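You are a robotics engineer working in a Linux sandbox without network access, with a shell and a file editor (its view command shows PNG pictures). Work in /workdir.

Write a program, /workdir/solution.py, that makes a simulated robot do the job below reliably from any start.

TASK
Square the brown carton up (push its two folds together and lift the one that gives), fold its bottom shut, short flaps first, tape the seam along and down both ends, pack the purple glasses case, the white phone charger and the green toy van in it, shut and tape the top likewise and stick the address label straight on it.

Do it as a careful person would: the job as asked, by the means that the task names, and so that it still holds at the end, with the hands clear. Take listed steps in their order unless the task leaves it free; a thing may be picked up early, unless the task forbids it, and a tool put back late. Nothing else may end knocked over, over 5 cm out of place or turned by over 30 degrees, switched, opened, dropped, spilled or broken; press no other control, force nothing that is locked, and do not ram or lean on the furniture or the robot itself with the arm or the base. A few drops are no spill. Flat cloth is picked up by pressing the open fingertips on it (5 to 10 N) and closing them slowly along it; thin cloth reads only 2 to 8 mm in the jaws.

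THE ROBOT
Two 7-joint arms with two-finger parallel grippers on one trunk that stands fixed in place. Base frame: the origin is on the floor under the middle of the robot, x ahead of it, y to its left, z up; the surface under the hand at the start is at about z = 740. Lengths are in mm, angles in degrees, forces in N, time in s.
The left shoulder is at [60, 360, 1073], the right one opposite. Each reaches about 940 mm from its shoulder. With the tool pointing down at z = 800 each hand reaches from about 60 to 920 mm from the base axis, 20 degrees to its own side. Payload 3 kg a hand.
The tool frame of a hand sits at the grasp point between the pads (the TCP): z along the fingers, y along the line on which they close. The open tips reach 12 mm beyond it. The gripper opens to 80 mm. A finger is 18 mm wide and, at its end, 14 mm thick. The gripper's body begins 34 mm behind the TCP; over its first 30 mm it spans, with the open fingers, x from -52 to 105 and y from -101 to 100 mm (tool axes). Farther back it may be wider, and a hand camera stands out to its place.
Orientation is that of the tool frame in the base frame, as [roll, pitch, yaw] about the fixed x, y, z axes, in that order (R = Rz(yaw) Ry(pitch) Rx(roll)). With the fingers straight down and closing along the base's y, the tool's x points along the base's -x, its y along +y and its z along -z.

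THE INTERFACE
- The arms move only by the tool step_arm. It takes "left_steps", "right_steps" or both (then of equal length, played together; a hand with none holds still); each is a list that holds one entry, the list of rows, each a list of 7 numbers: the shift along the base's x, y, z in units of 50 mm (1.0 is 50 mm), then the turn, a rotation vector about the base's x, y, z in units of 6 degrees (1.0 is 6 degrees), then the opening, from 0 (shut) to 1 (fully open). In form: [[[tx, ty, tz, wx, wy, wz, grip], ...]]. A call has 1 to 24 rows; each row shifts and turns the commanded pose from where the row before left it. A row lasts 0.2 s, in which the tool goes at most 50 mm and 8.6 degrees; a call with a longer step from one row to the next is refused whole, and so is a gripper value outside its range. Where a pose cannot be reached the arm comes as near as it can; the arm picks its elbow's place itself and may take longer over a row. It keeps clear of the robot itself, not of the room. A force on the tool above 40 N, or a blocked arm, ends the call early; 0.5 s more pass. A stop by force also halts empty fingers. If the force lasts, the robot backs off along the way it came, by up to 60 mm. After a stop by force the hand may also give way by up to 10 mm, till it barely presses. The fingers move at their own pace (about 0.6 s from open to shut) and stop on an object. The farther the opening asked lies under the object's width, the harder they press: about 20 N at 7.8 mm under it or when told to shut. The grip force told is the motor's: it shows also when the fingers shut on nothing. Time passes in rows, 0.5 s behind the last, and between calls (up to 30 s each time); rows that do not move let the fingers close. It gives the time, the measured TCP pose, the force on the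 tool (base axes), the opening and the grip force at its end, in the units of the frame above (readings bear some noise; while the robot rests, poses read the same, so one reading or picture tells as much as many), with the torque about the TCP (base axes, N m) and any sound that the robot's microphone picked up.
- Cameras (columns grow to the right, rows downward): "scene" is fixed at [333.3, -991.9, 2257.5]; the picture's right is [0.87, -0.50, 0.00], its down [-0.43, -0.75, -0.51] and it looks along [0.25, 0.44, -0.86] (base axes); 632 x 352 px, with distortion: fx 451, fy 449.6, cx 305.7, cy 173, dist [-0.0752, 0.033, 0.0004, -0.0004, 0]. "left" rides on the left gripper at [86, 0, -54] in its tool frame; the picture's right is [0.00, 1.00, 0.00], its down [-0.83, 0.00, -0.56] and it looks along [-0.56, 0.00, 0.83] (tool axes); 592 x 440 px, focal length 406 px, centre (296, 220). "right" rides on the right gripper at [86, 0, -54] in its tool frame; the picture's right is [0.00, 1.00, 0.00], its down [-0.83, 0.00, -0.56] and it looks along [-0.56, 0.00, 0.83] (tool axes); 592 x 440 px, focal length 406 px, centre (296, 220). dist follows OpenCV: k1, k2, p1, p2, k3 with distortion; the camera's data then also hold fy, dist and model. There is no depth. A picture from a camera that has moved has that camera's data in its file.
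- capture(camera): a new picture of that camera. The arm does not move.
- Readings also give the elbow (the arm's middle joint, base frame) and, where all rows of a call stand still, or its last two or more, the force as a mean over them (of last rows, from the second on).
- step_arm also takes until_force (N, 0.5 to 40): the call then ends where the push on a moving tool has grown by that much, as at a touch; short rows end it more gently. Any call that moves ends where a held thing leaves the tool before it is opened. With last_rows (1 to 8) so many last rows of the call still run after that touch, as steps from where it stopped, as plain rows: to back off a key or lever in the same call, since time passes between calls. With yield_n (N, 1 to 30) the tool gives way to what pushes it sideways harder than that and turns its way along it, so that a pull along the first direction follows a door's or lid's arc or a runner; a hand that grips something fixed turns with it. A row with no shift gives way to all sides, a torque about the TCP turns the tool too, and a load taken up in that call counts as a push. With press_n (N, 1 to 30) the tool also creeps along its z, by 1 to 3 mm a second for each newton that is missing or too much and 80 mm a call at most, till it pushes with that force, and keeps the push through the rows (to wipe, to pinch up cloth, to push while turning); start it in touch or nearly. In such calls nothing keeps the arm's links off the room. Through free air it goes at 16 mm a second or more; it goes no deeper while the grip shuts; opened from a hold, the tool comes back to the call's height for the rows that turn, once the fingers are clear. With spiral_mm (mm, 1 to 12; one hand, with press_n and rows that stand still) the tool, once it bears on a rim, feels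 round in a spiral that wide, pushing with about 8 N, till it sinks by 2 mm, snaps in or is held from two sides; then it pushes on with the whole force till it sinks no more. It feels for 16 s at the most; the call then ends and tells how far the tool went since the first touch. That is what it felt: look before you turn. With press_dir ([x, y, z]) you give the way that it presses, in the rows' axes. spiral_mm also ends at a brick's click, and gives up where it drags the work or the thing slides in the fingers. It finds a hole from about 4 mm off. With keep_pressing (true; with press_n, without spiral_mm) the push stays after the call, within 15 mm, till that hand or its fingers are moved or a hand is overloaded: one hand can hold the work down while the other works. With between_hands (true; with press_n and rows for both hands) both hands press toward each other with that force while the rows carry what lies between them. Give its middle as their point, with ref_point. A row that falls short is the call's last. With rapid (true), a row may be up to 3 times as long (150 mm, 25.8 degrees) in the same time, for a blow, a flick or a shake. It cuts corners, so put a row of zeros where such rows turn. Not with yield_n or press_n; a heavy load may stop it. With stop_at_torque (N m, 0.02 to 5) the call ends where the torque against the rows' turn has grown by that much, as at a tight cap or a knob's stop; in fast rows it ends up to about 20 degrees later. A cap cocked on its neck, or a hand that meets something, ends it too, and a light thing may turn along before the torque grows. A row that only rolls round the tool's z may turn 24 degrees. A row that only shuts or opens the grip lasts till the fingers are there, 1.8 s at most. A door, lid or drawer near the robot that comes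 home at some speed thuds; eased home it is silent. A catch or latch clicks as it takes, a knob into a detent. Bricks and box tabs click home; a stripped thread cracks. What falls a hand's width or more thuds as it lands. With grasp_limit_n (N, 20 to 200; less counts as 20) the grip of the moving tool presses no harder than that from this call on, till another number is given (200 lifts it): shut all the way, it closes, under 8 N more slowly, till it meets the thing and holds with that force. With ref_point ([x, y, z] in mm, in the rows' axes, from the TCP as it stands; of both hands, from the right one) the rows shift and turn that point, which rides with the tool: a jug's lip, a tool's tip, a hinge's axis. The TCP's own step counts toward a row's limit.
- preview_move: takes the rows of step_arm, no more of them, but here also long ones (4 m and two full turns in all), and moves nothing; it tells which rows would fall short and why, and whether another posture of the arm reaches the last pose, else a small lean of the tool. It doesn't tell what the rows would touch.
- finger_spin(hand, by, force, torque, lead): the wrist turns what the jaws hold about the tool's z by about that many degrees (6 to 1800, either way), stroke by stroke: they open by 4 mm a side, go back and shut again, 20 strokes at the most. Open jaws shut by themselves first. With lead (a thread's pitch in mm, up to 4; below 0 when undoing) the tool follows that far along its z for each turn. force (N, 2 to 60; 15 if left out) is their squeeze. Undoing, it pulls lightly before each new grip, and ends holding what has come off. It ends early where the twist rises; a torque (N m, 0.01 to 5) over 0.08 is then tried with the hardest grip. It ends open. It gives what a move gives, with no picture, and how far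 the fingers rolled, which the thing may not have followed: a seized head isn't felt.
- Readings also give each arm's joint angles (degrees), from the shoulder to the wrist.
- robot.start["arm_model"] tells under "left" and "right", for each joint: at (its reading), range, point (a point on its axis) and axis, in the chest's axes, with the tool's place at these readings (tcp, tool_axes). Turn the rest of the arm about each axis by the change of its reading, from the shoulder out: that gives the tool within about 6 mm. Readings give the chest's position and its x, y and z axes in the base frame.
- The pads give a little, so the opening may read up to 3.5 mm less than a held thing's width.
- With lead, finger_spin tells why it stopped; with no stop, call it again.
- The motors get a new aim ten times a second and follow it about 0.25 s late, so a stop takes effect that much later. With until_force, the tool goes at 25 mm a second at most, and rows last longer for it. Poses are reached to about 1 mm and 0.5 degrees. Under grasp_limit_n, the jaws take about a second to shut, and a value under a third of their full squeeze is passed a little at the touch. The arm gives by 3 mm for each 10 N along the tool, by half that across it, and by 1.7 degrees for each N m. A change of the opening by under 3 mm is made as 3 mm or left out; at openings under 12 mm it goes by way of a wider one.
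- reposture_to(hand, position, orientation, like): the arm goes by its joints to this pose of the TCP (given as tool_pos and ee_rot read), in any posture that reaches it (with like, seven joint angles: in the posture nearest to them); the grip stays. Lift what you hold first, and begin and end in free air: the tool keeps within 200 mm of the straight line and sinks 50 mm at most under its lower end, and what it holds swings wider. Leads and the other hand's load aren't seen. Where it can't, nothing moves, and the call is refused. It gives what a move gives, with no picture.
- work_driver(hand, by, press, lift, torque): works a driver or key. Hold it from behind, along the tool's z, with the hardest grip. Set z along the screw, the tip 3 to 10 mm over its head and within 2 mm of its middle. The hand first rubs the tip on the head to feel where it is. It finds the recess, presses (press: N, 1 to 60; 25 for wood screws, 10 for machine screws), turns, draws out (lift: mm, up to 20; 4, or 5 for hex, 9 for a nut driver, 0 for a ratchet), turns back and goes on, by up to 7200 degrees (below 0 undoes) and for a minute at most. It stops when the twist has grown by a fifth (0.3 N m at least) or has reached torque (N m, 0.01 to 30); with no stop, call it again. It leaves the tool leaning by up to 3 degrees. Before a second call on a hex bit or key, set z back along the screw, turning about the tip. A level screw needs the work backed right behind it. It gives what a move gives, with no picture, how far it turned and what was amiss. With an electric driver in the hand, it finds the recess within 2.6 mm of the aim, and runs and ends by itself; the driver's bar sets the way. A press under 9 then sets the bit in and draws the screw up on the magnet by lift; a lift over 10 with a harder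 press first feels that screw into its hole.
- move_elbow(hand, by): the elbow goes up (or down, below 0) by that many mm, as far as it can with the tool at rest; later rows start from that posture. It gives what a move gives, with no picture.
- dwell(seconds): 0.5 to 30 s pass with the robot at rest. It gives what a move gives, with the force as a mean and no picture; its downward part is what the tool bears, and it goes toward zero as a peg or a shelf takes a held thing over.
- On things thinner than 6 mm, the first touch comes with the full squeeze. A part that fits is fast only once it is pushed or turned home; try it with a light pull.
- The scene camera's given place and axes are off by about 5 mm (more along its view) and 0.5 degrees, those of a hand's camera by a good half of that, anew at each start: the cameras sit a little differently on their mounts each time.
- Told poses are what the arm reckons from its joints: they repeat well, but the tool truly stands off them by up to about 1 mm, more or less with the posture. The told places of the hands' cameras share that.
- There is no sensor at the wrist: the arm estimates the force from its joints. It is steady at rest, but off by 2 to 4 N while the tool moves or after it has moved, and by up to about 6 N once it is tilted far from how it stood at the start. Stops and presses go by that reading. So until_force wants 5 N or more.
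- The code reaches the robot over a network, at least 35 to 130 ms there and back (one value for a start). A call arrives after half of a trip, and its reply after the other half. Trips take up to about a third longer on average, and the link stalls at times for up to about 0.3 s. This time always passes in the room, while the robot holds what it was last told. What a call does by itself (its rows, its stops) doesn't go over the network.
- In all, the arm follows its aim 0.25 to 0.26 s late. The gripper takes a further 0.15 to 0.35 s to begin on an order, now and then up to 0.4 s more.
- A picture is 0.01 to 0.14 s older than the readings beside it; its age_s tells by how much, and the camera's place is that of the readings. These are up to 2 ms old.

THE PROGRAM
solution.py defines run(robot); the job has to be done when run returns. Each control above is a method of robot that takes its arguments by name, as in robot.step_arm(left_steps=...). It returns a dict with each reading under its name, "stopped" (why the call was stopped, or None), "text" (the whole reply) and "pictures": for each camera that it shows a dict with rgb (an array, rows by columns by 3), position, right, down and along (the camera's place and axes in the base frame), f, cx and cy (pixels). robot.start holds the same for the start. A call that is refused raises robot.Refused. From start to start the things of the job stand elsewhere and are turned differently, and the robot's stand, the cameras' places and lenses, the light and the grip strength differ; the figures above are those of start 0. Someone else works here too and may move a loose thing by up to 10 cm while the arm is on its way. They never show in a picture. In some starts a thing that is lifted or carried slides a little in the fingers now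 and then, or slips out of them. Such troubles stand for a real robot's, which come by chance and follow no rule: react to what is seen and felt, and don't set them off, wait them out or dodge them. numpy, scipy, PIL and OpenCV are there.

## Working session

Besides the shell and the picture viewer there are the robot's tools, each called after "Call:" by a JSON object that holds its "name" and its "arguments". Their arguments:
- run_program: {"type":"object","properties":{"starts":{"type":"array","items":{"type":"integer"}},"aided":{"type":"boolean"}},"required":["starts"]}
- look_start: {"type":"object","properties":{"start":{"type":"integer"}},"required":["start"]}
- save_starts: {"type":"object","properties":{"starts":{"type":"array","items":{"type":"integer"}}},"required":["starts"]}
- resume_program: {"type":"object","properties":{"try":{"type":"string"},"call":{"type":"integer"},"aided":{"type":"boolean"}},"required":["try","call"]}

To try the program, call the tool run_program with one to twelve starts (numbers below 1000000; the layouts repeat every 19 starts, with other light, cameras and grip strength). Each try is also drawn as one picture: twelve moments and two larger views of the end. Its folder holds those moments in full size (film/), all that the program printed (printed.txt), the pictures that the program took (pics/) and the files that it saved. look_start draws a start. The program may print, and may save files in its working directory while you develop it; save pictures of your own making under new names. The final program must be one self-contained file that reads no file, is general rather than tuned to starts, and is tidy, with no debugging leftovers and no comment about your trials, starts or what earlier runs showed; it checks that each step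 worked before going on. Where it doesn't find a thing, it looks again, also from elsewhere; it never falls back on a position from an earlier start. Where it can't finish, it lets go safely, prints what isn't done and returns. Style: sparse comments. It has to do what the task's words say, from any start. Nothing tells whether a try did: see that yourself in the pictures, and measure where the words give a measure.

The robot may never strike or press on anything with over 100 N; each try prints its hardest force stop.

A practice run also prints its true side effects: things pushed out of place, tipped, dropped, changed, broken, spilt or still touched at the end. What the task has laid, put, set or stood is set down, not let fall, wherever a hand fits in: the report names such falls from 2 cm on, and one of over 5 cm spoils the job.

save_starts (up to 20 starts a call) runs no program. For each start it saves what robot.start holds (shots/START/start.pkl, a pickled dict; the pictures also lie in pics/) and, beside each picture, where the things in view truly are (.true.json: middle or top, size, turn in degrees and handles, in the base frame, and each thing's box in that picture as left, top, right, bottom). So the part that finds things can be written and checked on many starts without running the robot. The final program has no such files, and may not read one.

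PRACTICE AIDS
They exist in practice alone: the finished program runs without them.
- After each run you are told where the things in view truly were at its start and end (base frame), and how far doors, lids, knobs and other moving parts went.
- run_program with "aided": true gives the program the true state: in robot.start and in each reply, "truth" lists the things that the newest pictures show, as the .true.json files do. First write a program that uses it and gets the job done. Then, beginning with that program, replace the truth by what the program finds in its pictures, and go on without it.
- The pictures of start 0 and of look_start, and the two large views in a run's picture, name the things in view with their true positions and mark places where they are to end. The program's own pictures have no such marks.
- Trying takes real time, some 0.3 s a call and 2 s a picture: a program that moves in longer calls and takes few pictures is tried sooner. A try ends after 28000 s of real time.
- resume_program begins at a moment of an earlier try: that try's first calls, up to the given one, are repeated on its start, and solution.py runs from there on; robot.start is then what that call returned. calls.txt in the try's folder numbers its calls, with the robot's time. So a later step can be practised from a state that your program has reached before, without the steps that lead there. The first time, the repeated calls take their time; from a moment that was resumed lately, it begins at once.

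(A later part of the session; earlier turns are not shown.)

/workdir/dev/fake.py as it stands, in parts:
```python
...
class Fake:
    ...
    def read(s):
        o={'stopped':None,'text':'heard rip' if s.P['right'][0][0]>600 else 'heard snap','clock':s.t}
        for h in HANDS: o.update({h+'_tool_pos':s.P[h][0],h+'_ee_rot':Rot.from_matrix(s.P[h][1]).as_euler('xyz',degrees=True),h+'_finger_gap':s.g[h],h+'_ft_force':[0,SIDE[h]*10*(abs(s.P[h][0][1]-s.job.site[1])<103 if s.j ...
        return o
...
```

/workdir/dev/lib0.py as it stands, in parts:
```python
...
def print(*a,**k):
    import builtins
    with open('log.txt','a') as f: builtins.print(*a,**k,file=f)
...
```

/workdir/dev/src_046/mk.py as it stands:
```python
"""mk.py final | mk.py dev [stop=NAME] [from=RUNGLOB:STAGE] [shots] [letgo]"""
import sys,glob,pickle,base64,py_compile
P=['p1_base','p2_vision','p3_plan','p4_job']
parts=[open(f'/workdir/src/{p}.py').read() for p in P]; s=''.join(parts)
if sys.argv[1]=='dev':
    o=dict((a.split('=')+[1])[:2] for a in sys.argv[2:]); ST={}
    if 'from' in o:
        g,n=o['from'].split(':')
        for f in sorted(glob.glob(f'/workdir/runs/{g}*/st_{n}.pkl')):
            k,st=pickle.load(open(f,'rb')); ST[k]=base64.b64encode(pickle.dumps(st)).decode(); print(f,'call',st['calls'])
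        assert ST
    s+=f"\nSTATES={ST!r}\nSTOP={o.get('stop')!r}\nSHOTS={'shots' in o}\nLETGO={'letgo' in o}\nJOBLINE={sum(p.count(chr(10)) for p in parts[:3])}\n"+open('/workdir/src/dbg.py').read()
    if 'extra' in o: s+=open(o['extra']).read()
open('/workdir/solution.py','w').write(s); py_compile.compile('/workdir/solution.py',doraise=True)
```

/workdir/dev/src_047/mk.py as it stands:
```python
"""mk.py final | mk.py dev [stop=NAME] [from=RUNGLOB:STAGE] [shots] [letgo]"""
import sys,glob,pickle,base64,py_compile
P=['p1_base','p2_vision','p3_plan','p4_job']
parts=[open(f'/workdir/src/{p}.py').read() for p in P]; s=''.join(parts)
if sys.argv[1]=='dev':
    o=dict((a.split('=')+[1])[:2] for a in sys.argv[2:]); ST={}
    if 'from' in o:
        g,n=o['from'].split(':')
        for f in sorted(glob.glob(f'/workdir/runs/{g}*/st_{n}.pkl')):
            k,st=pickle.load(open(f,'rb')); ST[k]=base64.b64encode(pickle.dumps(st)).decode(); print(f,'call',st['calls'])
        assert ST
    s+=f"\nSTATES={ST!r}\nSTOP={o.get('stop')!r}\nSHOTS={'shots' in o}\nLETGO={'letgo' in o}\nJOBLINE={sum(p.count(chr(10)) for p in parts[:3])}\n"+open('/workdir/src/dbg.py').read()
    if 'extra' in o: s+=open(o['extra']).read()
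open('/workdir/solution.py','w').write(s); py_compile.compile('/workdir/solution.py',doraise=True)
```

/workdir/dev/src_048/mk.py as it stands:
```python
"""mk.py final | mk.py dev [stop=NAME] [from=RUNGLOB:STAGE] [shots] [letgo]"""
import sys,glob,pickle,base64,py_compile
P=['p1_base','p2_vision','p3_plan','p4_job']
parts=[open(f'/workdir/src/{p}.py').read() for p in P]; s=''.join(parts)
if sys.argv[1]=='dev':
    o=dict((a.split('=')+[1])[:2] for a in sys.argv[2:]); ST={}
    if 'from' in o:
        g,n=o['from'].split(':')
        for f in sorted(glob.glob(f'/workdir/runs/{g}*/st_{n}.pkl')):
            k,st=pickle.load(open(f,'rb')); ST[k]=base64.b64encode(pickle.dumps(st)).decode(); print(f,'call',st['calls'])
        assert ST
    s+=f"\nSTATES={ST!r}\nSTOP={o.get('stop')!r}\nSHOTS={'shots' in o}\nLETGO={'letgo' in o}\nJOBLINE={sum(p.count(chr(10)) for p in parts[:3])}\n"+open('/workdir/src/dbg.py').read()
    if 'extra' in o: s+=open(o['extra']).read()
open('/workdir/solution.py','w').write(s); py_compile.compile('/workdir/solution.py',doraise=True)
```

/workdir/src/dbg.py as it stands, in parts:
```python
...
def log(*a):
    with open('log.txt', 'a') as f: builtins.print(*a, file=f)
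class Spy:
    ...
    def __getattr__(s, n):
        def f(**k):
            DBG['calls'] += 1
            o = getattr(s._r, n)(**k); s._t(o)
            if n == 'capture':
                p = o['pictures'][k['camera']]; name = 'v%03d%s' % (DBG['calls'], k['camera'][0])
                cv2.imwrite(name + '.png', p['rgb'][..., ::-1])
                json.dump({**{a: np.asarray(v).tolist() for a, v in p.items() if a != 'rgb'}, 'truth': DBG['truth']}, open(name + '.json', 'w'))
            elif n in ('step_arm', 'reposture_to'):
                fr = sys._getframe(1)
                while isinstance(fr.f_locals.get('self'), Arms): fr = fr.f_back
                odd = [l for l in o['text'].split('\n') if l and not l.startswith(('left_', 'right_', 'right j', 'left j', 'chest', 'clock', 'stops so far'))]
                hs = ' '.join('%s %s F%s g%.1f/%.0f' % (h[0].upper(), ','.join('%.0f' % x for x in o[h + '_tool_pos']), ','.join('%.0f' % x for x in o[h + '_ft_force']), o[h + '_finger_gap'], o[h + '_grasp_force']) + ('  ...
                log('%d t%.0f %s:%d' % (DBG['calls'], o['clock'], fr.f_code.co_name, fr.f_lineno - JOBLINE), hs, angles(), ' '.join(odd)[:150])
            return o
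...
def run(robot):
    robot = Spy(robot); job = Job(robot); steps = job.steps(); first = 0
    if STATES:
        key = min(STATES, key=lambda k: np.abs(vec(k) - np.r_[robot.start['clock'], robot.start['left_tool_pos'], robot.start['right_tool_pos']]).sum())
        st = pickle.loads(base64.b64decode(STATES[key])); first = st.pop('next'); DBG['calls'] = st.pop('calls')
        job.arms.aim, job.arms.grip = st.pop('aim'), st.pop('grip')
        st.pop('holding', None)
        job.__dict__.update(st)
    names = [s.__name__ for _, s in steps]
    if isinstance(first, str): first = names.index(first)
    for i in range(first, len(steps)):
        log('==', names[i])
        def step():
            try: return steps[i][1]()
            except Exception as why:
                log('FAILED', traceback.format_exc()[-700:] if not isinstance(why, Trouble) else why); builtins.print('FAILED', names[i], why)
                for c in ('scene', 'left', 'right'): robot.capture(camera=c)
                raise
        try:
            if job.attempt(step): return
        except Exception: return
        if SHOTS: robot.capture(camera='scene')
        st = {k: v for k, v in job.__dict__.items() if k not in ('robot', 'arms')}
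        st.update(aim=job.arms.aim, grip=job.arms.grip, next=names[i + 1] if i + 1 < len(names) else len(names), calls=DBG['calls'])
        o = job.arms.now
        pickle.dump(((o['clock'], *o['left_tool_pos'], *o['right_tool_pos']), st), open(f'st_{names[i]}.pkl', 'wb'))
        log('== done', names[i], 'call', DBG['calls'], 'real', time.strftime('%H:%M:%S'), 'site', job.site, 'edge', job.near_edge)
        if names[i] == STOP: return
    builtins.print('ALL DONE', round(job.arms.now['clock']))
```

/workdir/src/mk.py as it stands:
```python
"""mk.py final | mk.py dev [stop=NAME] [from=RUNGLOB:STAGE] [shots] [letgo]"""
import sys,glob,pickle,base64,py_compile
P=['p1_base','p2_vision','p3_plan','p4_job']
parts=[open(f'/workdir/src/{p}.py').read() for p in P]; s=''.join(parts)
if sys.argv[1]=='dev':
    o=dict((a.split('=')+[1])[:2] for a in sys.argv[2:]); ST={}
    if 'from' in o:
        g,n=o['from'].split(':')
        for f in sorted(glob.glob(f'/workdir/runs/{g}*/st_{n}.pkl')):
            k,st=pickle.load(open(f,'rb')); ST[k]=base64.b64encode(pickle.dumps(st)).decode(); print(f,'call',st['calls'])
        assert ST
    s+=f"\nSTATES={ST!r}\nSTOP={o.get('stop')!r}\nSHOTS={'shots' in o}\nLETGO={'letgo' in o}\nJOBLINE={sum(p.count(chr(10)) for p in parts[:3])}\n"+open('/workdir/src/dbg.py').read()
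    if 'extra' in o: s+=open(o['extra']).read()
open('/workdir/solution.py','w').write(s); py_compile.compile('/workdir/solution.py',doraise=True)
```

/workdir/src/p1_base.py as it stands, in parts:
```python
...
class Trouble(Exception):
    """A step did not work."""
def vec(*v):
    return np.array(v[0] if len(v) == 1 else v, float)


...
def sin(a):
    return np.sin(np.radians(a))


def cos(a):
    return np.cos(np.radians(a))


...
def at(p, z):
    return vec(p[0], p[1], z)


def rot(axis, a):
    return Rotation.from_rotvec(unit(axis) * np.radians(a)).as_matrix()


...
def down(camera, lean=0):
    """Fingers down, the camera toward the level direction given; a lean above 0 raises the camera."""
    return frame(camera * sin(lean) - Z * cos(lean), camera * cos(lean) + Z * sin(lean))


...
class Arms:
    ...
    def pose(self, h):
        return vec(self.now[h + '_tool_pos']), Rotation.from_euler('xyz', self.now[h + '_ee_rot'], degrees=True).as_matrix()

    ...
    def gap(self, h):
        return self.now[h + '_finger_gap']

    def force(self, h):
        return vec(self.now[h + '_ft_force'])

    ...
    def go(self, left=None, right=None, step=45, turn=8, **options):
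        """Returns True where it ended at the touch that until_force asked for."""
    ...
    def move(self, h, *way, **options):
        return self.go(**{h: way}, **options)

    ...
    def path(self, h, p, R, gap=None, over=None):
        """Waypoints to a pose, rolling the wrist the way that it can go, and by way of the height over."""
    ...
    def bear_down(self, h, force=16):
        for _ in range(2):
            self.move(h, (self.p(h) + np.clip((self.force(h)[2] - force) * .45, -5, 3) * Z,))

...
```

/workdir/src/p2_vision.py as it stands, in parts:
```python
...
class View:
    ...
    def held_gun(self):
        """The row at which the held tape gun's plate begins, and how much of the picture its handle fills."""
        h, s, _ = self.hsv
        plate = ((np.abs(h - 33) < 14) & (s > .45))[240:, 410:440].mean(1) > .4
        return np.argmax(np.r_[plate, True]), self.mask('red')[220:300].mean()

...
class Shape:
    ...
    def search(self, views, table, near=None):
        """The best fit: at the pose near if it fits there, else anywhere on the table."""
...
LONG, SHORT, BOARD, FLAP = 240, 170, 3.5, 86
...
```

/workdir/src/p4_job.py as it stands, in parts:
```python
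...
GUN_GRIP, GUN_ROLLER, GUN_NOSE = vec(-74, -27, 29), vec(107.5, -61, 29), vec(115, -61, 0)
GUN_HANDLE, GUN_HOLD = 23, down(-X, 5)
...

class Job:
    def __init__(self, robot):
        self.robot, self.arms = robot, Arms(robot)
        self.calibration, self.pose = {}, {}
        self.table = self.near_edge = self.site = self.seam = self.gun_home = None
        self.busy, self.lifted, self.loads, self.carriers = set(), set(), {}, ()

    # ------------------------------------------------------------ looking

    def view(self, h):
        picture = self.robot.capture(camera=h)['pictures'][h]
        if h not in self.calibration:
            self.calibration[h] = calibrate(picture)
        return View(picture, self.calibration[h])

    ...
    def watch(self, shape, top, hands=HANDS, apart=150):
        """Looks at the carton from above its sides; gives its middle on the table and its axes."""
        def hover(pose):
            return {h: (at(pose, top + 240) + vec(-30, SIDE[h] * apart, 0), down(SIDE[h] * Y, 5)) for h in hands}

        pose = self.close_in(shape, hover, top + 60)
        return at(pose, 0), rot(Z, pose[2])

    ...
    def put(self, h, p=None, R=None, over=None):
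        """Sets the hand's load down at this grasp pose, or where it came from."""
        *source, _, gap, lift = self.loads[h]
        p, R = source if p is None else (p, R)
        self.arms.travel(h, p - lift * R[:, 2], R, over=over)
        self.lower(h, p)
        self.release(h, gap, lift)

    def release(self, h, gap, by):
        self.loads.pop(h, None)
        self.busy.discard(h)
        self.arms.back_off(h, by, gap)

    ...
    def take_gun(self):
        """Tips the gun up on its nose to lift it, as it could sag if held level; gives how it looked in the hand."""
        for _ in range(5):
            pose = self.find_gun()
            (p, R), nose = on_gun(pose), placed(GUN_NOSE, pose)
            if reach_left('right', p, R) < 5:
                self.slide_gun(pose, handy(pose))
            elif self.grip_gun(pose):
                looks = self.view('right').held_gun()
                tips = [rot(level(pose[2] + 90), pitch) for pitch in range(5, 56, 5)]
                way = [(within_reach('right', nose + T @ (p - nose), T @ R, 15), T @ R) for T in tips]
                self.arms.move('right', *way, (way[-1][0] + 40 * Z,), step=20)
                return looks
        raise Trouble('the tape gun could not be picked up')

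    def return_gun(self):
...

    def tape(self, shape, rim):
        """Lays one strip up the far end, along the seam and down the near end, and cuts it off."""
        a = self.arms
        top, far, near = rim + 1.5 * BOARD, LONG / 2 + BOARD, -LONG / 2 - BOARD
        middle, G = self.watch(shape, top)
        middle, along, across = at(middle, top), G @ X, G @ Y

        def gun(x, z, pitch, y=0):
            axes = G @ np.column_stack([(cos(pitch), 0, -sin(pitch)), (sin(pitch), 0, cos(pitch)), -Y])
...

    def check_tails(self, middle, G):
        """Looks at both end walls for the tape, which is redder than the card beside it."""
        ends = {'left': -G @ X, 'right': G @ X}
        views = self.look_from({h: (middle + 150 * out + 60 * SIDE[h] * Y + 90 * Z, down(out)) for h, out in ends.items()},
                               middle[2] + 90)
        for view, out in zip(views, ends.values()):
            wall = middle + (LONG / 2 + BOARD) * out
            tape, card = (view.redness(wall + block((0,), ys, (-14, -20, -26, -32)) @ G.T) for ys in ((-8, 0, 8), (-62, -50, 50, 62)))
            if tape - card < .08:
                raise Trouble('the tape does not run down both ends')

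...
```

View /workdir/pics/m.png

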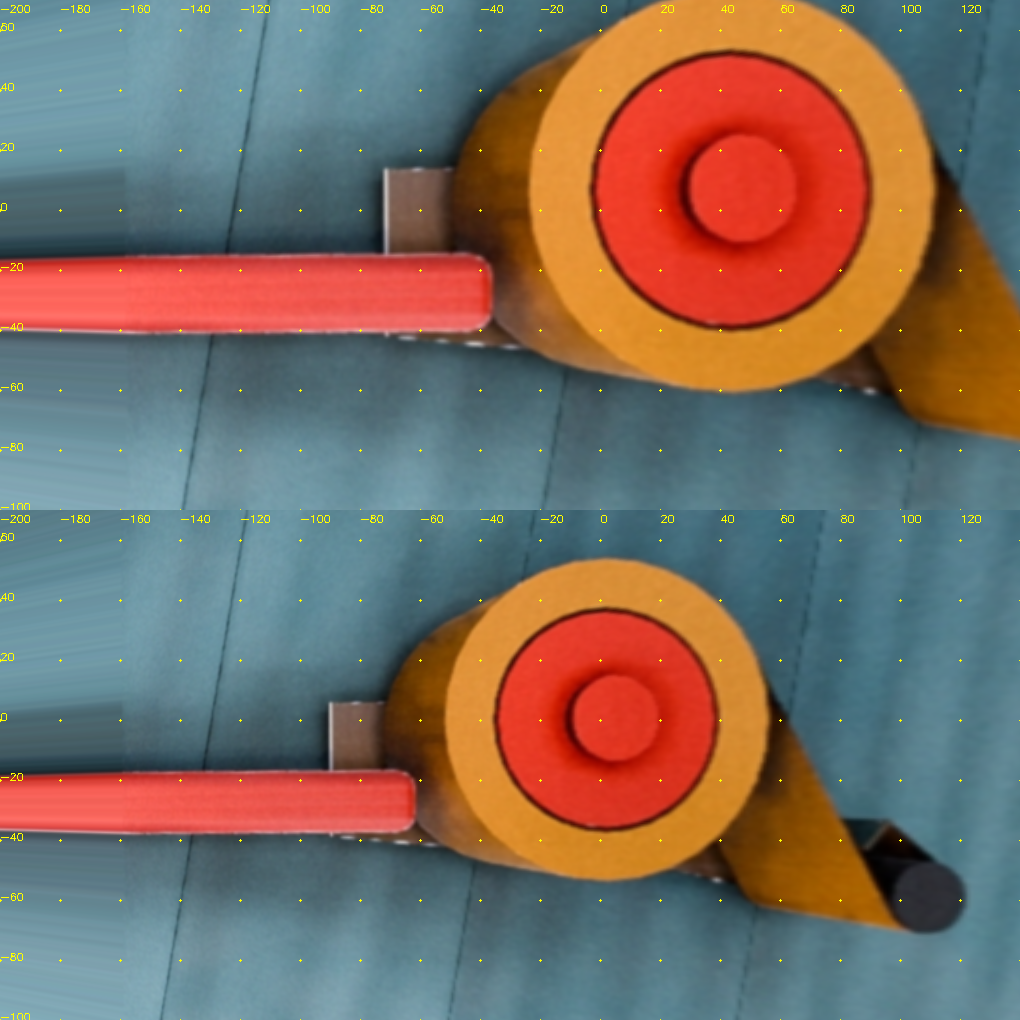

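```bash
cd /workdir; cat > dev/tp.py <<'E'
"""tp.py RUNGLOB : compact trace of the right hand while taping (x,z force, gap, sounds)"""
import sys,glob,re
for d in sorted(glob.glob(f'/workdir/runs/{sys.argv[1]}*')):
    L=open(d+'/log.txt').read().split('\n'); out=None; n=0; prev=''
    for l in L:
        if l.startswith('   gun') and 'take' not in prev:
            out=[]; st=stage
        elif out is not None:
            m=re.search(r'^(\d+) t\d+ (\w+):\d+ R \S+ F(-?\d+),(-?\d+),(-?\d+) g([\d.]+)/(\d+)',l)
            if m and m[2] in('put','put_back','release','let_go') or l.startswith('FAILED'):
                n+=1
                if n<=int((sys.argv[2:]+[2])[0]) and out: print(d[-3:],st[5],'G'+grip,' '.join(out))
                out=None
            elif m:
                grip=m[7]; s=''.join({'rip':'r','snap':'S'}.get(w.strip(),'?') for w in l.split('heard:')[1].split(',')) if 'heard:' in l else ''
                if not out: g0=float(m[6])
                g=float(m[6])-g0
                out.append(f'{int(m[3])},{int(m[5])}'+(f'[{g:.1f}]' if abs(g)>.4 else '')+s)
            elif re.search(r'^\d+ t\d+ \w+:\d+ L',l) and out and out[-1]!='|': out.append('|')
        if l.startswith('== '): stage=l.split()[1]
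        prev=l
E
python3 dev/tp.py 047; python3 dev/tp.py 048
```

```text
115 b G40 0,-3 5,-4r -1,-5r 1,2r 1,5r | 0,1r -1,2r -1,2rr -2,-3 -6,-4r -4,-4 -3,-4 -5,-4S 0,-3 0,-4
115 t G40 0,-2 5,-4r 0,-4r 1,9r 2,11r | 0,2r 0,3r 1,2rr -3,6[0.9] -4,7[0.9] -2,6[3.9] 1,6[5.4]r -2,10[7.2]r -1,11[8.1] -3,13[9.0] -2,16[9.9]
116 b G23 -2,-4
116 b G23 -3,-6
118 b G33 2,-5 5,-7r 0,-4r 4,9 3,13r | 0,2r 1,1r 2,0rr 1,2 2,3[1.2] 0,5[3.6]r 2,4[5.6] -2,9[7.6]r 0,10[8.4]r 2,11[9.6] 0,12[10.4]
119 b G22 -7,-3
119 b G22 -8,-4
120 b G24 4,-3
120 b G24 4,-5
122 b G34 -1,-4 6,-6r -1,-5r 1,-4 2,2rr | 1,3rr 0,4r 0,2rr -1,-4 -5,-2r -5,-4r -3,-5S -1,-4 1,-3
122 t G34 -1,-3 4,-6r 0,-3r 0,0r 1,2r | 0,4rrr 1,3 2,4rr 0,-5 -5,-4r -3,-4r -3,-3rS -1,-3 -1,-4
125 b G44 2,-4 8,-5r 2,-4r 3,-3 3,-2rr | 3,2rr 3,1r 3,0rr 1,-4 -5,-3r -1,-5 -3,-4rS 3,-6 2,-4
126 b G35 3,-2 7,-4r 3,-1 4,7r 3,7r | 3,6r 2,6r 3,5rr 1,-1r -5,-2r -2,-2r 0,-2rS 2,-3 2,-2
126 t G34 2,-3 8,-5rr 1,-3r 2,4 1,7r | 3,3rr 2,5 3,5rr 2,-1 -5,-1r -1,-2r -2,-2S 1,-2 2,-3
130 b G23 -2,-5
130 b G23 -3,-5
136 b G42 -1,-5 5,-6r -1,-6r 2,6r 3,10r | 2,3r 0,1r 1,2rr 0,-5 -7,-4r -4,-6r -3,-6S 2,-5 1,-4
147 b G34 1,-2 5,-2r 2,-2r 2,10r 3,12r | 2,4r 2,4r 2,3rr 0,7 1,7[1.0] 0,8[4.0]r 2,8[5.6] 0,11[7.6]r 0,14[8.6] -1,16[9.6]r -1,18[10.6]
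```

```bash
cd /workdir; cp -r src dev/src_049; cat > /tmp/ed.py <<'E'
s=open('/workdir/src/p4_job.py').read()
strip='''class Strip:
    """One strip of tape. The gun is led by its roller's axle: x along the seam, z above the carton's top, and its pitch."""
    FAR, NEAR = LONG / 2 + BOARD, -LONG / 2 - BOARD

    def __init__(self, arms, middle, G):
        self.arms, self.middle, self.G, self.roller = arms, middle, G, GUN_ROLLER

    def gun(self, x, z, pitch, y=0, sag=0):
        axes = self.G @ np.column_stack([(cos(pitch), 0, -sin(pitch)), (sin(pitch), 0, cos(pitch)), -Y])
        return self.middle + self.G @ vec(x, y, z) + axes @ (GUN_GRIP - self.roller), axes @ rot(Z, sag) @ GUN_HOLD

    def lead(self, *points, **options):
        self.arms.move('right', *(self.gun(*point) for point in points), **options)

    def approach(self):
        beside = at(self.middle, max(1000, self.middle[2] + 72)) + vec(80, -340, 0), self.gun(0, 0, 60)[1]
        return [beside, self.gun(self.FAR + 40, -20, 85, -140), self.gun(self.FAR + 22, -50, 85)]

    def up_far_end(self):
        """A weak grip gives way to the roller's push, so the hand goes on pressing deeper as it rises."""
        a, far = self.arms, self.FAR
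        weak, hanging = np.clip((33 - a.now['right_grasp_force']) / 10, 0, 1.2), a.force('right')[2]
        for wall in far + vec(1, -3, -8) - 9 * weak:
            a.heard = ''
            self.lead((far + 15, -50, 80), step=8)
            self.lead((wall + 4, -45, 80), (wall, -42, 80), (wall - 6 * weak, -23, 80), step=4)
            if a.heard.endswith('rip'):
                break
            self.lead((far + 20, -23, 80), step=8)
        else:
            raise Trouble('the tape did not take')
        a.heard = ''
        self.lead((wall + 1 - 11 * weak, -4, 80), (far + 4 - 8 * weak, 8, 80), (far + 2, 19, 80), (far - 7, 20, 80),
                  (far - 7, 13, 80), step=5)
        a.bear_down('right', hanging + 8)
        height = 13 + a.p('right')[2] - self.gun(far - 7, 13, 80)[0][2]
        self.lead((far - 55, height, 80), step=6)
        # What stands out above the usual height has slid through the fingers.
        self.roller = GUN_ROLLER + np.clip(height - 14, 0, 8) * X

    def along_and_down(self):
        near = self.NEAR
        self.lead((self.FAR - 100, 9.5, 45), (0, 7.5, 32), step=8, turn=4)
        self.lead((near + 5, 7.5, 32), step=10)
        self.lead((near - 3, 9, 29), (near - 10, 8, 25), (near - 15, 4, 21), (near - 16, -3, 17), (near - 14, -7, 17),
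                  step=4, turn=3)
        self.lead((near - 7, -9, 17), (near - 7, -31, 17), step=6)

    def cut(self, snug):
        """Tips the blade onto the near end. A gap wider than snug tells how far the gun sags between the fingers."""
        a, near = self.arms, self.NEAR
        a.heard = ''
        for pitch, z, depth in ((35, -35, 5), (48, -38, 5), (53, -38, 6), (58, -38, 7), (62, -38, 9), (62, -38, 13)):
            sag = np.clip((a.gap('right') - snug - .2) / .3, 0, 9)
            self.lead((near + depth - max(12, 27 * cos(112 - pitch)), z, pitch, 0, sag), step=6, turn=3)
            if a.heard.endswith('snap'):
                self.lead((near - 35, -42, pitch), step=6)
                return self.lead((near - 40, 45, 60), (near + 20, 70, 40, -260))
        raise Trouble('the tape was not cut')


class Job:
'''
s=s.replace('class Job:\n',strip)
i=s.index('    def tape(self, shape, rim):'); j=s.index('    def check_tails(')
s=s[:i]+'''    def bring_gun(self, strip):
        """Takes the gun to the far end, and takes it anew if it has slipped on the way; gives the fingers' gap."""
        a, way = self.arms, strip.approach()
        for regrips_left in (2, 1, 0):
            plate, handle, snug = self.take_gun()
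            a.move('right', *way, turn=7)
            plate_now, handle_now = self.view('right').held_gun()
            if not regrips_left or (abs(plate_now - plate) < 16 and abs(handle_now - handle) < .15 * handle):
                return snug
            a.move('right', strip.gun(strip.FAR + 40, 20, 85), strip.gun(strip.FAR + 40, 20, 85, -140), way[0], turn=7)
            self.put('right')

    def tape(self, shape, rim):
        """Lays one strip up the far end, along the seam and down the near end, while the left hand holds the flaps down."""
        a, top = self.arms, rim + 1.5 * BOARD
        middle, G = self.watch(shape, top)
        middle, along, across = at(middle, top), G @ X, G @ Y
        span = middle - (80 - max(0, self.near_edge + 95 - middle[0])) * along
        a.go(left=a.path('left', span + 100 * Z, down(-along), 80), right=[(a.p('right') - 130 * Y,)])
        a.move('left', (span + 7 * Z,), step=10)
        a.bear_down('left')
        self.busy.add('left')
        strip = Strip(a, middle, G)
        snug = self.bring_gun(strip)
        strip.up_far_end()
        R = down(across, -45)
        p = middle + 62 * across - R @ vec(9, 0, 12)
        a.move('left', (a.p('left') + 30 * Z,), (a.p('left') + 130 * across + 70 * Z,),
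               (p + 30 * across + 60 * Z, R, 80), (p + 6 * Z,), step=25)
        a.move('left', (p - 4 * Z,), step=4)
        a.bear_down('left', 18)
        strip.along_and_down()
        torn = 'snap' in a.heard
        strip.cut(snug)
        self.return_gun()
        self.release('left', 80, 70)
        self.pose['carton'] = np.r_[self.pose['carton'][:3], 88, 88]
        self.check_tails(middle, G)
        self.watch(shape, top)
        if torn or min(self.pose['carton'][3:]) < 72:
            raise Trouble('the tape tore' if torn else 'the tape does not hold the flaps shut')

'''+s[j:]
s=s.replace("looks = self.view('right').held_gun()\n","looks = *self.view('right').held_gun(), self.arms.gap('right')\n")
s=s.replace("gives how it looked in the hand.","gives how it first lay in the hand.")
open('/workdir/src/p4_job.py','w').write(s)
d=open('/workdir/src/dbg.py').read()
d=d.replace("while isinstance(fr.f_locals.get('self'), Arms): fr","while isinstance(fr.f_locals.get('self'), Arms) or fr.f_code.co_name == 'lead': fr")
open('/workdir/src/dbg.py','w').write(d)
E
python3 /tmp/ed.py; cat > /tmp/chk.py <<'E'
for f in('p1_base','p2_vision','p3_plan','p4_job'): exec(open(f'/workdir/src/{f}.py').read())
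s=Strip(None,vec(650,-130,928),np.eye(3))
for sag in (0,5):
    p,R=s.gun(-130,-38,50,0,sag); nose=R@GUN_HOLD.T@X; print(p,np.degrees(np.arctan2(-nose[2],nose[0])))
E
python3 /tmp/chk.py; cat dev/fk.sh
```

```text
[ 429.37955991 -130.         1050.89184516] 50.00000000000001
[ 429.37955991 -130.         1050.89184516] 45.0
cd /workdir; (python3 dev/fake.py noik 0 1 2 3 4 5 6 7 8 9 > /tmp/f1 &  python3 dev/fake.py noik 10 11 12 13 14 15 16 17 18 > /tmp/f2; wait); cat /tmp/f1 /tmp/f2 | grep -v -e " hands " -e "left table" -e " reach 2" -e times
```

```bash
cd /workdir; sed -i "s/LETGO={'letgo' in o}/ONCE={'once' in o}/; s/\[letgo\]/[once]/" src/mk.py; sed -i "s/            if job.attempt(step): return/            if step() if ONCE else job.attempt(step): return/" src/dbg.py; grep -n ONCE src/*.py; python3 src/mk.py dev from=048_start119:fold_bottom_long_flaps stop=tape_bottom once
```

```text
src/dbg.py:78:            if step() if ONCE else job.attempt(step): return
src/mk.py:12:    s+=f"\nSTATES={ST!r}\nSTOP={o.get('stop')!r}\nSHOTS={'shots' in o}\nONCE={'once' in o}\nJOBLINE={sum(p.count(chr(10)) for p in parts[:3])}\n"+open('/workdir/src/dbg.py').read()
/workdir/runs/048_start119/st_fold_bottom_long_flaps.pkl call 88
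```

Call:
{"name": "resume_program", "arguments": {"try": "048_start119", "call": 88, "aided": true}}

```text
start 119: the program ran to its end; ended at 307 s after 51 calls; force stops 0; side effects: none; picture: runs/050_start119/film.png
truly, at the start (base frame, mm): brown carton middle [735.0, -185.0, 742.0], turned -90.0 degrees; purple glasses case middle [750.0, 209.0, 758.0], turned 165.0 degrees; brown carton inside top [690.0, -185.0, 828.0], turned -90.0 degrees; white phone charger middle [586.0, 60.0, 754.0], turned -84.0 degrees; green toy van middle [751.0, -32.0, 759.0], turned 0.0 degrees; address label middle [875.0, 55.0, 815.0], turned -90.0 degrees; brown carton back bottom flap middle [641.0, -355.0, 752.0], turned to 0.0 degrees (shut 90.0, open 0.0); brown carton right bottom flap middle [645.0, -390.0, 745.0], turned to -0.0 degrees (shut 90.0, open 0.0); brown carton front bottom flap middle [641.0, -185.0, 742.0], turned to 0.0 degrees (shut 90.0, open 0.0); label feeder middle [901.0, 55.0, 777.0], turned -90.0 degrees; brown carton back wall middle [735.0, -355.0, 752.0], turned to 178.0 degrees (shut 90.0, open 0.0); brown carton left bottom flap middle [645.0, -150.0, 749.0], turned to 0.0 degrees (shut 90.0, open 0.0); brown carton right wall middle [735.0, -390.0, 745.0], turned to 2.0 degrees (shut 90.0, open 0.0); brown carton left wall middle [735.0, -150.0, 749.0], turned to 2.0 degrees (shut 90.0, open 0.0); brown carton back top flap middle [829.0, -355.0, 752.0], turned to 0.0 degrees (shut 90.0, open 0.0); brown carton right top flap middle [825.0, -390.0, 745.0], turned to -0.0 degrees (shut 90.0, open 0.0)
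truly, at the end (base frame, mm): brown carton middle [648.0, -221.0, 876.0], turned 0.0 degrees; purple glasses case middle [750.0, 209.0, 758.0], turned 165.0 degrees; brown carton inside top [648.0, -134.0, 921.0], turned 0.0 degrees; white phone charger middle [605.0, 162.0, 754.0], turned 0.0 degrees; green toy van middle [829.0, 320.0, 759.0], turned 0.0 degrees; address label middle [875.0, 55.0, 815.0], turned -90.0 degrees; brown carton front bottom flap middle [648.0, -178.0, 927.0], turned to 90.2 degrees (shut 90.0, open 0.0); brown carton back bottom flap middle [652.0, -90.0, 927.0], turned to 90.3 degrees (shut 90.0, open 0.0); brown carton left bottom flap middle [571.0, -135.0, 923.0], turned to 90.0 degrees (shut 90.0, open 0.0); brown carton back wall middle [652.0, -47.0, 876.0], turned to 91.2 degrees (shut 90.0, open 0.0); brown carton right bottom flap middle [729.0, -133.0, 923.0], turned to 90.0 degrees (shut 90.0, open 0.0); brown carton left wall middle [528.0, -134.0, 876.0], turned to 88.8 degrees (shut 90.0, open 0.0); brown carton right wall middle [772.0, -134.0, 876.0], turned to 88.8 degrees (shut 90.0, open 0.0); brown carton back top flap middle [652.0, -48.0, 783.0], turned to 1.0 degrees (shut 90.0, open 0.0); brown carton front top flap middle [648.0, -219.0, 783.0], turned to 1.9 degrees (shut 90.0, open 0.0); brown carton left top flap middle [527.0, -134.0, 787.0], turned to -1.2 degrees (shut 90.0, open 0.0)
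truly, parts that move: brown carton back bottom flap turns from 90 (shut) to 0 (open) degrees: 0 at the start, 0 to 90.3 on the way, 90.3 at the end; brown carton right bottom flap turns from 90 (shut) to 0 (open) degrees: -0 at the start, -0 to 90 on the way, 90 at the end; brown carton front bottom flap turns from 90 (shut) to 0 (open) degrees: 0 at the start, 0 to 90.3 on the way, 90.2 at the end; brown carton back wall turns from 90 (shut) to 0 (open) degrees: 178 at the start, 91.2 to 178 on the way, 91.2 at the end; brown carton left bottom flap turns from 90 (shut) to 0 (open) degrees: 0 at the start, 0 to 90 on the way, 90 at the end; brown carton right wall turns from 90 (shut) to 0 (open) degrees: 2 at the start, 2 to 88.8 on the way, 88.8 at the end; brown carton left wall turns from 90 (shut) to 0 (open) degrees: 2 at the start, 2 to 88.8 on the way, 88.8 at the end; brown carton back top flap turns from 90 (shut) to 0 (open) degrees: 0 at the start, 0 to 1.8 on the way, 1 at the end
```

```bash
cd /workdir; cat runs/050*/printed.txt; dev/lg 050 tape_bottom | sed -n '17,60p' | cut -c1-130; python3 dev/tails.py 050
```

```text
104 t233 bring_gun:548 R 821,-168,1069 F-7,-1,-4 g22.0/22 |ftf3 @650,-135,927 bf0 
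105 t234 bring_gun:548 R 818,-133,1061 F-7,-1,-3 g22.0/22 |ftf3 @650,-135,927 bf0 
   gun 83 0.239
107 t235 up_far_end:62 R 794,-132,1063 F-7,0,-3 g22.0/22 | @650,-134,927 bf0 
108 t239 up_far_end:63 R 765,-133,1089 F-3,1,-5 g23.6/22 | @650,-134,927 bf0 heard: rip
109 t242 up_far_end:70 R 773,-132,1126 F-7,0,-2 g22.0/22 | @650,-134,927 bf0 heard: rip
110 t243 up_far_end:72 R 773,-132,1125 F-6,-1,4 g22.0/22 | @650,-134,927 bf0 heard: rip
111 t244 up_far_end:72 R 773,-132,1123 F-4,0,3 g22.0/22 | @650,-134,927 bf0 
112 t246 up_far_end:74 R 725,-131,1125 F-5,0,6 g24.8/22 | @650,-134,927 bf0 
113 t252 tape:570 L 651,-66,948 F0,-3,-1 g80.0/0 | @650,-134,927 bf0 
114 t253 tape:572 L 651,-66,944 F0,-1,12 g79.7/0 | @650,-134,927 bf0 
115 t254 tape:573 L 651,-66,944 F-1,-1,17 g79.7/0 | @650,-134,927 bf0 
116 t254 tape:573 L 652,-66,944 F1,-2,17 g80.0/0 | @650,-134,927 bf0 
117 t260 along_and_down:80 R 545,-130,1076 F-8,-1,4 g22.6/22 | @650,-134,927 bf0 heard: rip, rip, rip
118 t261 along_and_down:80 R 517,-130,1060 F-6,-1,1 g22.6/22 | @650,-134,927 bf0 heard: rip
119 t264 along_and_down:81 R 398,-128,1061 F-8,-2,1 g22.6/22 | @650,-134,927 bf0 heard: rip, rip
120 t269 along_and_down:82 R 350,-128,1007 F-10,0,-3 g22.0/22 | @650,-134,927 bf0 
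121 t271 along_and_down:84 R 357,-128,983 F-11,1,-3 g23.2/22 | @650,-134,927 bf0 heard: rip, rip
122 t273 cut:92 R 392,-128,1025 F-11,-1,-4 g23.9/22 | @650,-134,927 bf0 
123 t275 cut:92 R 424,-128,1048 F-12,0,-4 g24.5/22 | @650,-134,927 bf0 heard: snap
124 t277 cut:94 R 398,-128,1044 F-7,0,-3 g24.5/22 | @650,-134,927 bf0 
125 t280 cut:95 R 431,-388,1140 F-7,0,-4 g22.9/22 | @650,-134,927 bf0 
126 t284 put:200 R 726,-617,898 F0,1,-3 g22.0/22 | @650,-134,927 bf0 
127 t286 lower:176 R 714,-619,779 F-1,0,-2 g22.0/22 | @650,-134,927 bf0 
128 t287 lower:177 R 714,-620,773 F0,0,-1 g22.0/22 | @650,-134,927 bf0 TOUCH
129 t291 release:207 R 724,-617,903 F0,1,0 g49.9/0 | @650,-134,927 bf0 
130 t294 look_from:115 R 703,-620,942 F0,-1,0 g80.0/0 | @650,-134,927 bf0 
   see tape gun 0.90 [ 788.7 -578.5    9.4] true ([756.0, -594.0, 769.0], 10.0, 0) 0.0s
132 t296 release:207 L 652,-17,993 F0,-2,0 g80.0/0 | @650,-134,927 bf0 
133 t302 look_from:115 L 504,-69,1017 F2,0,0 g80.0/0 R 793,-230,1018 F0,0,0 g80.0/0 | @650,-134,927 bf0 
134 t303 look_from:115 L 503,-70,1017 F2,-2,0 g80.0/0 R 802,-191,1018 F0,0,0 g80.0/0 | @650,-134,927 bf0 
   redness 0.47
   redness 0.24
   redness 0.81
   redness 0.50
137 t307 look_from:115 L 623,20,1167 F-1,0,0 g80.0/0 R 622,-280,1168 F0,0,0 g80.0/0 | @650,-134,927 bf0 
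   see carton 0.94 [ 652.7 -132.4   -0.5   80.    96.9] true | @650,-134,927 bf0 0.1s
== done tape_bottom call 139 real 06:56:10 site [ 648. -130.    0.] edge 537
```

View /workdir/pics/m.png

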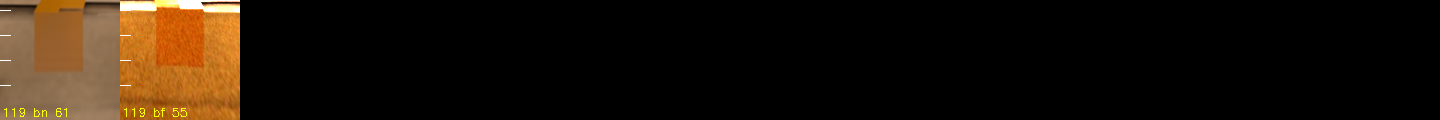

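```bash
cd /workdir; python3 - <<'E'
s=open('/workdir/src/p4_job.py').read()
s=s.replace("""(far + 2, 19, 80), (far - 7, 20, 80),
                  (far - 7, 13, 80), step=5)""","""(far + 2, 19, 83), (far - 7, 20, 87),
                  (far - 7, 13, 87), step=5, turn=3)""")
s=s.replace("self.gun(far - 7, 13, 80)[0][2]","self.gun(far - 7, 13, 87)[0][2]").replace("(far - 55, height, 80)","(far - 55, height, 85)")
open('/workdir/src/p4_job.py','w').write(s)
E
bash dev/fk.sh 2>&1 | cut -c1-200 | tail -30; python3 src/mk.py dev
```

```text
    if n!='noik': print('layout',n); play(int(n),'noik' not in sys.argv)
                                     ~~~~^^^^^^^^^^^^^^^^^^^^^^^^^^^^^^^
  File "/workdir/dev/fake.py", line 82, in play
    try: step()
         ~~~~^^
  File "p4_job", line 597, in tape_bottom
  File "p4_job", line 567, in tape
  File "p4_job", line 59, in up_far_end
    def play(n,ik=True):
    
KeyError: 'right_grasp_force'
Traceback (most recent call last):
  File "/workdir/dev/fake.py", line 90, in <module>
    if n!='noik': print('layout',n); play(int(n),'noik' not in sys.argv)
                                     ~~~~^^^^^^^^^^^^^^^^^^^^^^^^^^^^^^^
  File "/workdir/dev/fake.py", line 82, in play
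    try: step()
         ~~~~^^
  File "p4_job", line 597, in tape_bottom
  File "p4_job", line 567, in tape
  File "p4_job", line 59, in up_far_end
    def play(n,ik=True):
    
KeyError: 'right_grasp_force'
layout 0
  parked {'glasses case': array([620., 215.,  90.]), 'charger': array([830., 290., 270.])}
  carton [ 722. -310.  -98.    2.] -> [ 650. -130.  -90.   27.] site [ 648. -130.    0.]
layout 10
  parked {'glasses case': array([665., 289., 180.]), 'toy van': array([800., 274.,  90.]), 'charger': array([680., 184., 270.])}
  carton [ 753. -311.  -81.    2.] -> [ 650. -130.  -90.   27.] site [ 648. -130.    0.]
```

```bash
cd /workdir; grep -n "grasp_force\|_finger_gap\|_ft_force" dev/fake.py | cut -c1-260
```

```text
55:        for h in HANDS: o.update({h+'_tool_pos':s.P[h][0],h+'_ee_rot':Rot.from_matrix(s.P[h][1]).as_euler('xyz',degrees=True),h+'_finger_gap':s.g[h],h+'_ft_force':[0,SIDE[h]*10*(abs(s.P[h][0][1]-s.job.site[1])<103 if s.job.site is not None else 0),16]})
```

```bash
cd /workdir; sed -i "55s/h+'_finger_gap':s.g\[h\],/h+'_finger_gap':s.g[h],h+'_grasp_force':22*(s.g[h]<30 and s.g[h]>15),/" dev/fake.py; bash dev/fk.sh 2>&1 | grep -v -e parked -e "carton \[" | cut -c1-200 | tail -40; python3 src/mk.py dev
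```

```text
   make room take:190 left label 3 [762.  79. 782.]
layout 1
  TROUBLE tape the bottom the tape tore
layout 2
  TROUBLE tape the bottom the tape tore
   make room take:185 left label 2 [779. 201. 769.]
   make room take:186 left label 2 [779. 201. 769.]
layout 3
  TROUBLE tape the bottom the tape tore
layout 4
  TROUBLE tape the bottom the tape tore
layout 5
  TROUBLE tape the bottom the tape tore
layout 6
  TROUBLE tape the bottom the tape tore
layout 7
  TROUBLE tape the bottom the tape tore
layout 8
  TROUBLE tape the bottom the tape tore
layout 9
  TROUBLE tape the bottom the tape tore
layout 10
  TROUBLE tape the bottom the tape tore
layout 11
  TROUBLE tape the bottom the tape tore
layout 12
  TROUBLE tape the bottom the tape tore
layout 13
  TROUBLE tape the bottom the tape tore
layout 14
  TROUBLE tape the bottom the tape tore
   open the carton open_carton:290 right tape gun 6 [ 713. -421.  760.]
layout 15
  TROUBLE tape the bottom the tape tore
layout 16
  TROUBLE tape the bottom the tape tore
layout 17
  TROUBLE tape the bottom the tape tore
layout 18
  TROUBLE tape the bottom the tape tore
```

```bash
cd /workdir; grep -n "snap" dev/fake.py | cut -c1-300
```

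```text
54:        o={'stopped':None,'text':'heard rip' if s.P['right'][0][0]>600 else 'heard snap','clock':s.t}
```

```bash
cd /workdir; sed -i "54s/'heard rip' if s.P\['right'\]\[0\]\[0\]>600 else 'heard snap'/'heard snap' if any(f.name=='cut' for f in __import__('traceback').extract_stack()) else 'heard rip'/" dev/fake.py; bash dev/fk.sh 2>&1 | grep -v -e parked -e "carton \[" | cut -c1-200 | tr '\n' ';'; python3 src/mk.py dev
```

```text
layout 0;   make room take:185 left label 5 [763.  77. 769.];   make room take:186 left label 5 [763.  77. 769.];   make room take:190 left label 3 [762.  79. 782.];layout 1;layout 2;   make room take:185 left label 2 [779. 201. 769.];   make room take:186 left label 2 [779. 201. 769.];layout 3;layout 4;layout 5;layout 6;   pack the van take:185 left label 5 [777.  71. 772.];   pack the van take:186 left label 5 [777.  71. 772.];   pack the van take:190 left label 3 [777.  71. 786.];layout 7;layout 8;layout 9;layout 10;layout 11;layout 12;layout 13;  TROUBLE pack the case the glasses case is in the way in the carton;layout 14;   open the carton open_carton:290 right tape gun 6 [ 713. -421.  760.];layout 15;layout 16;   pack the van take:185 left label 5 [733. 136. 772.];   pack the van take:186 left label 5 [733. 136. 772.];   pack the van take:190 left label 3 [733. 136. 786.];layout 17;layout 18;
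```

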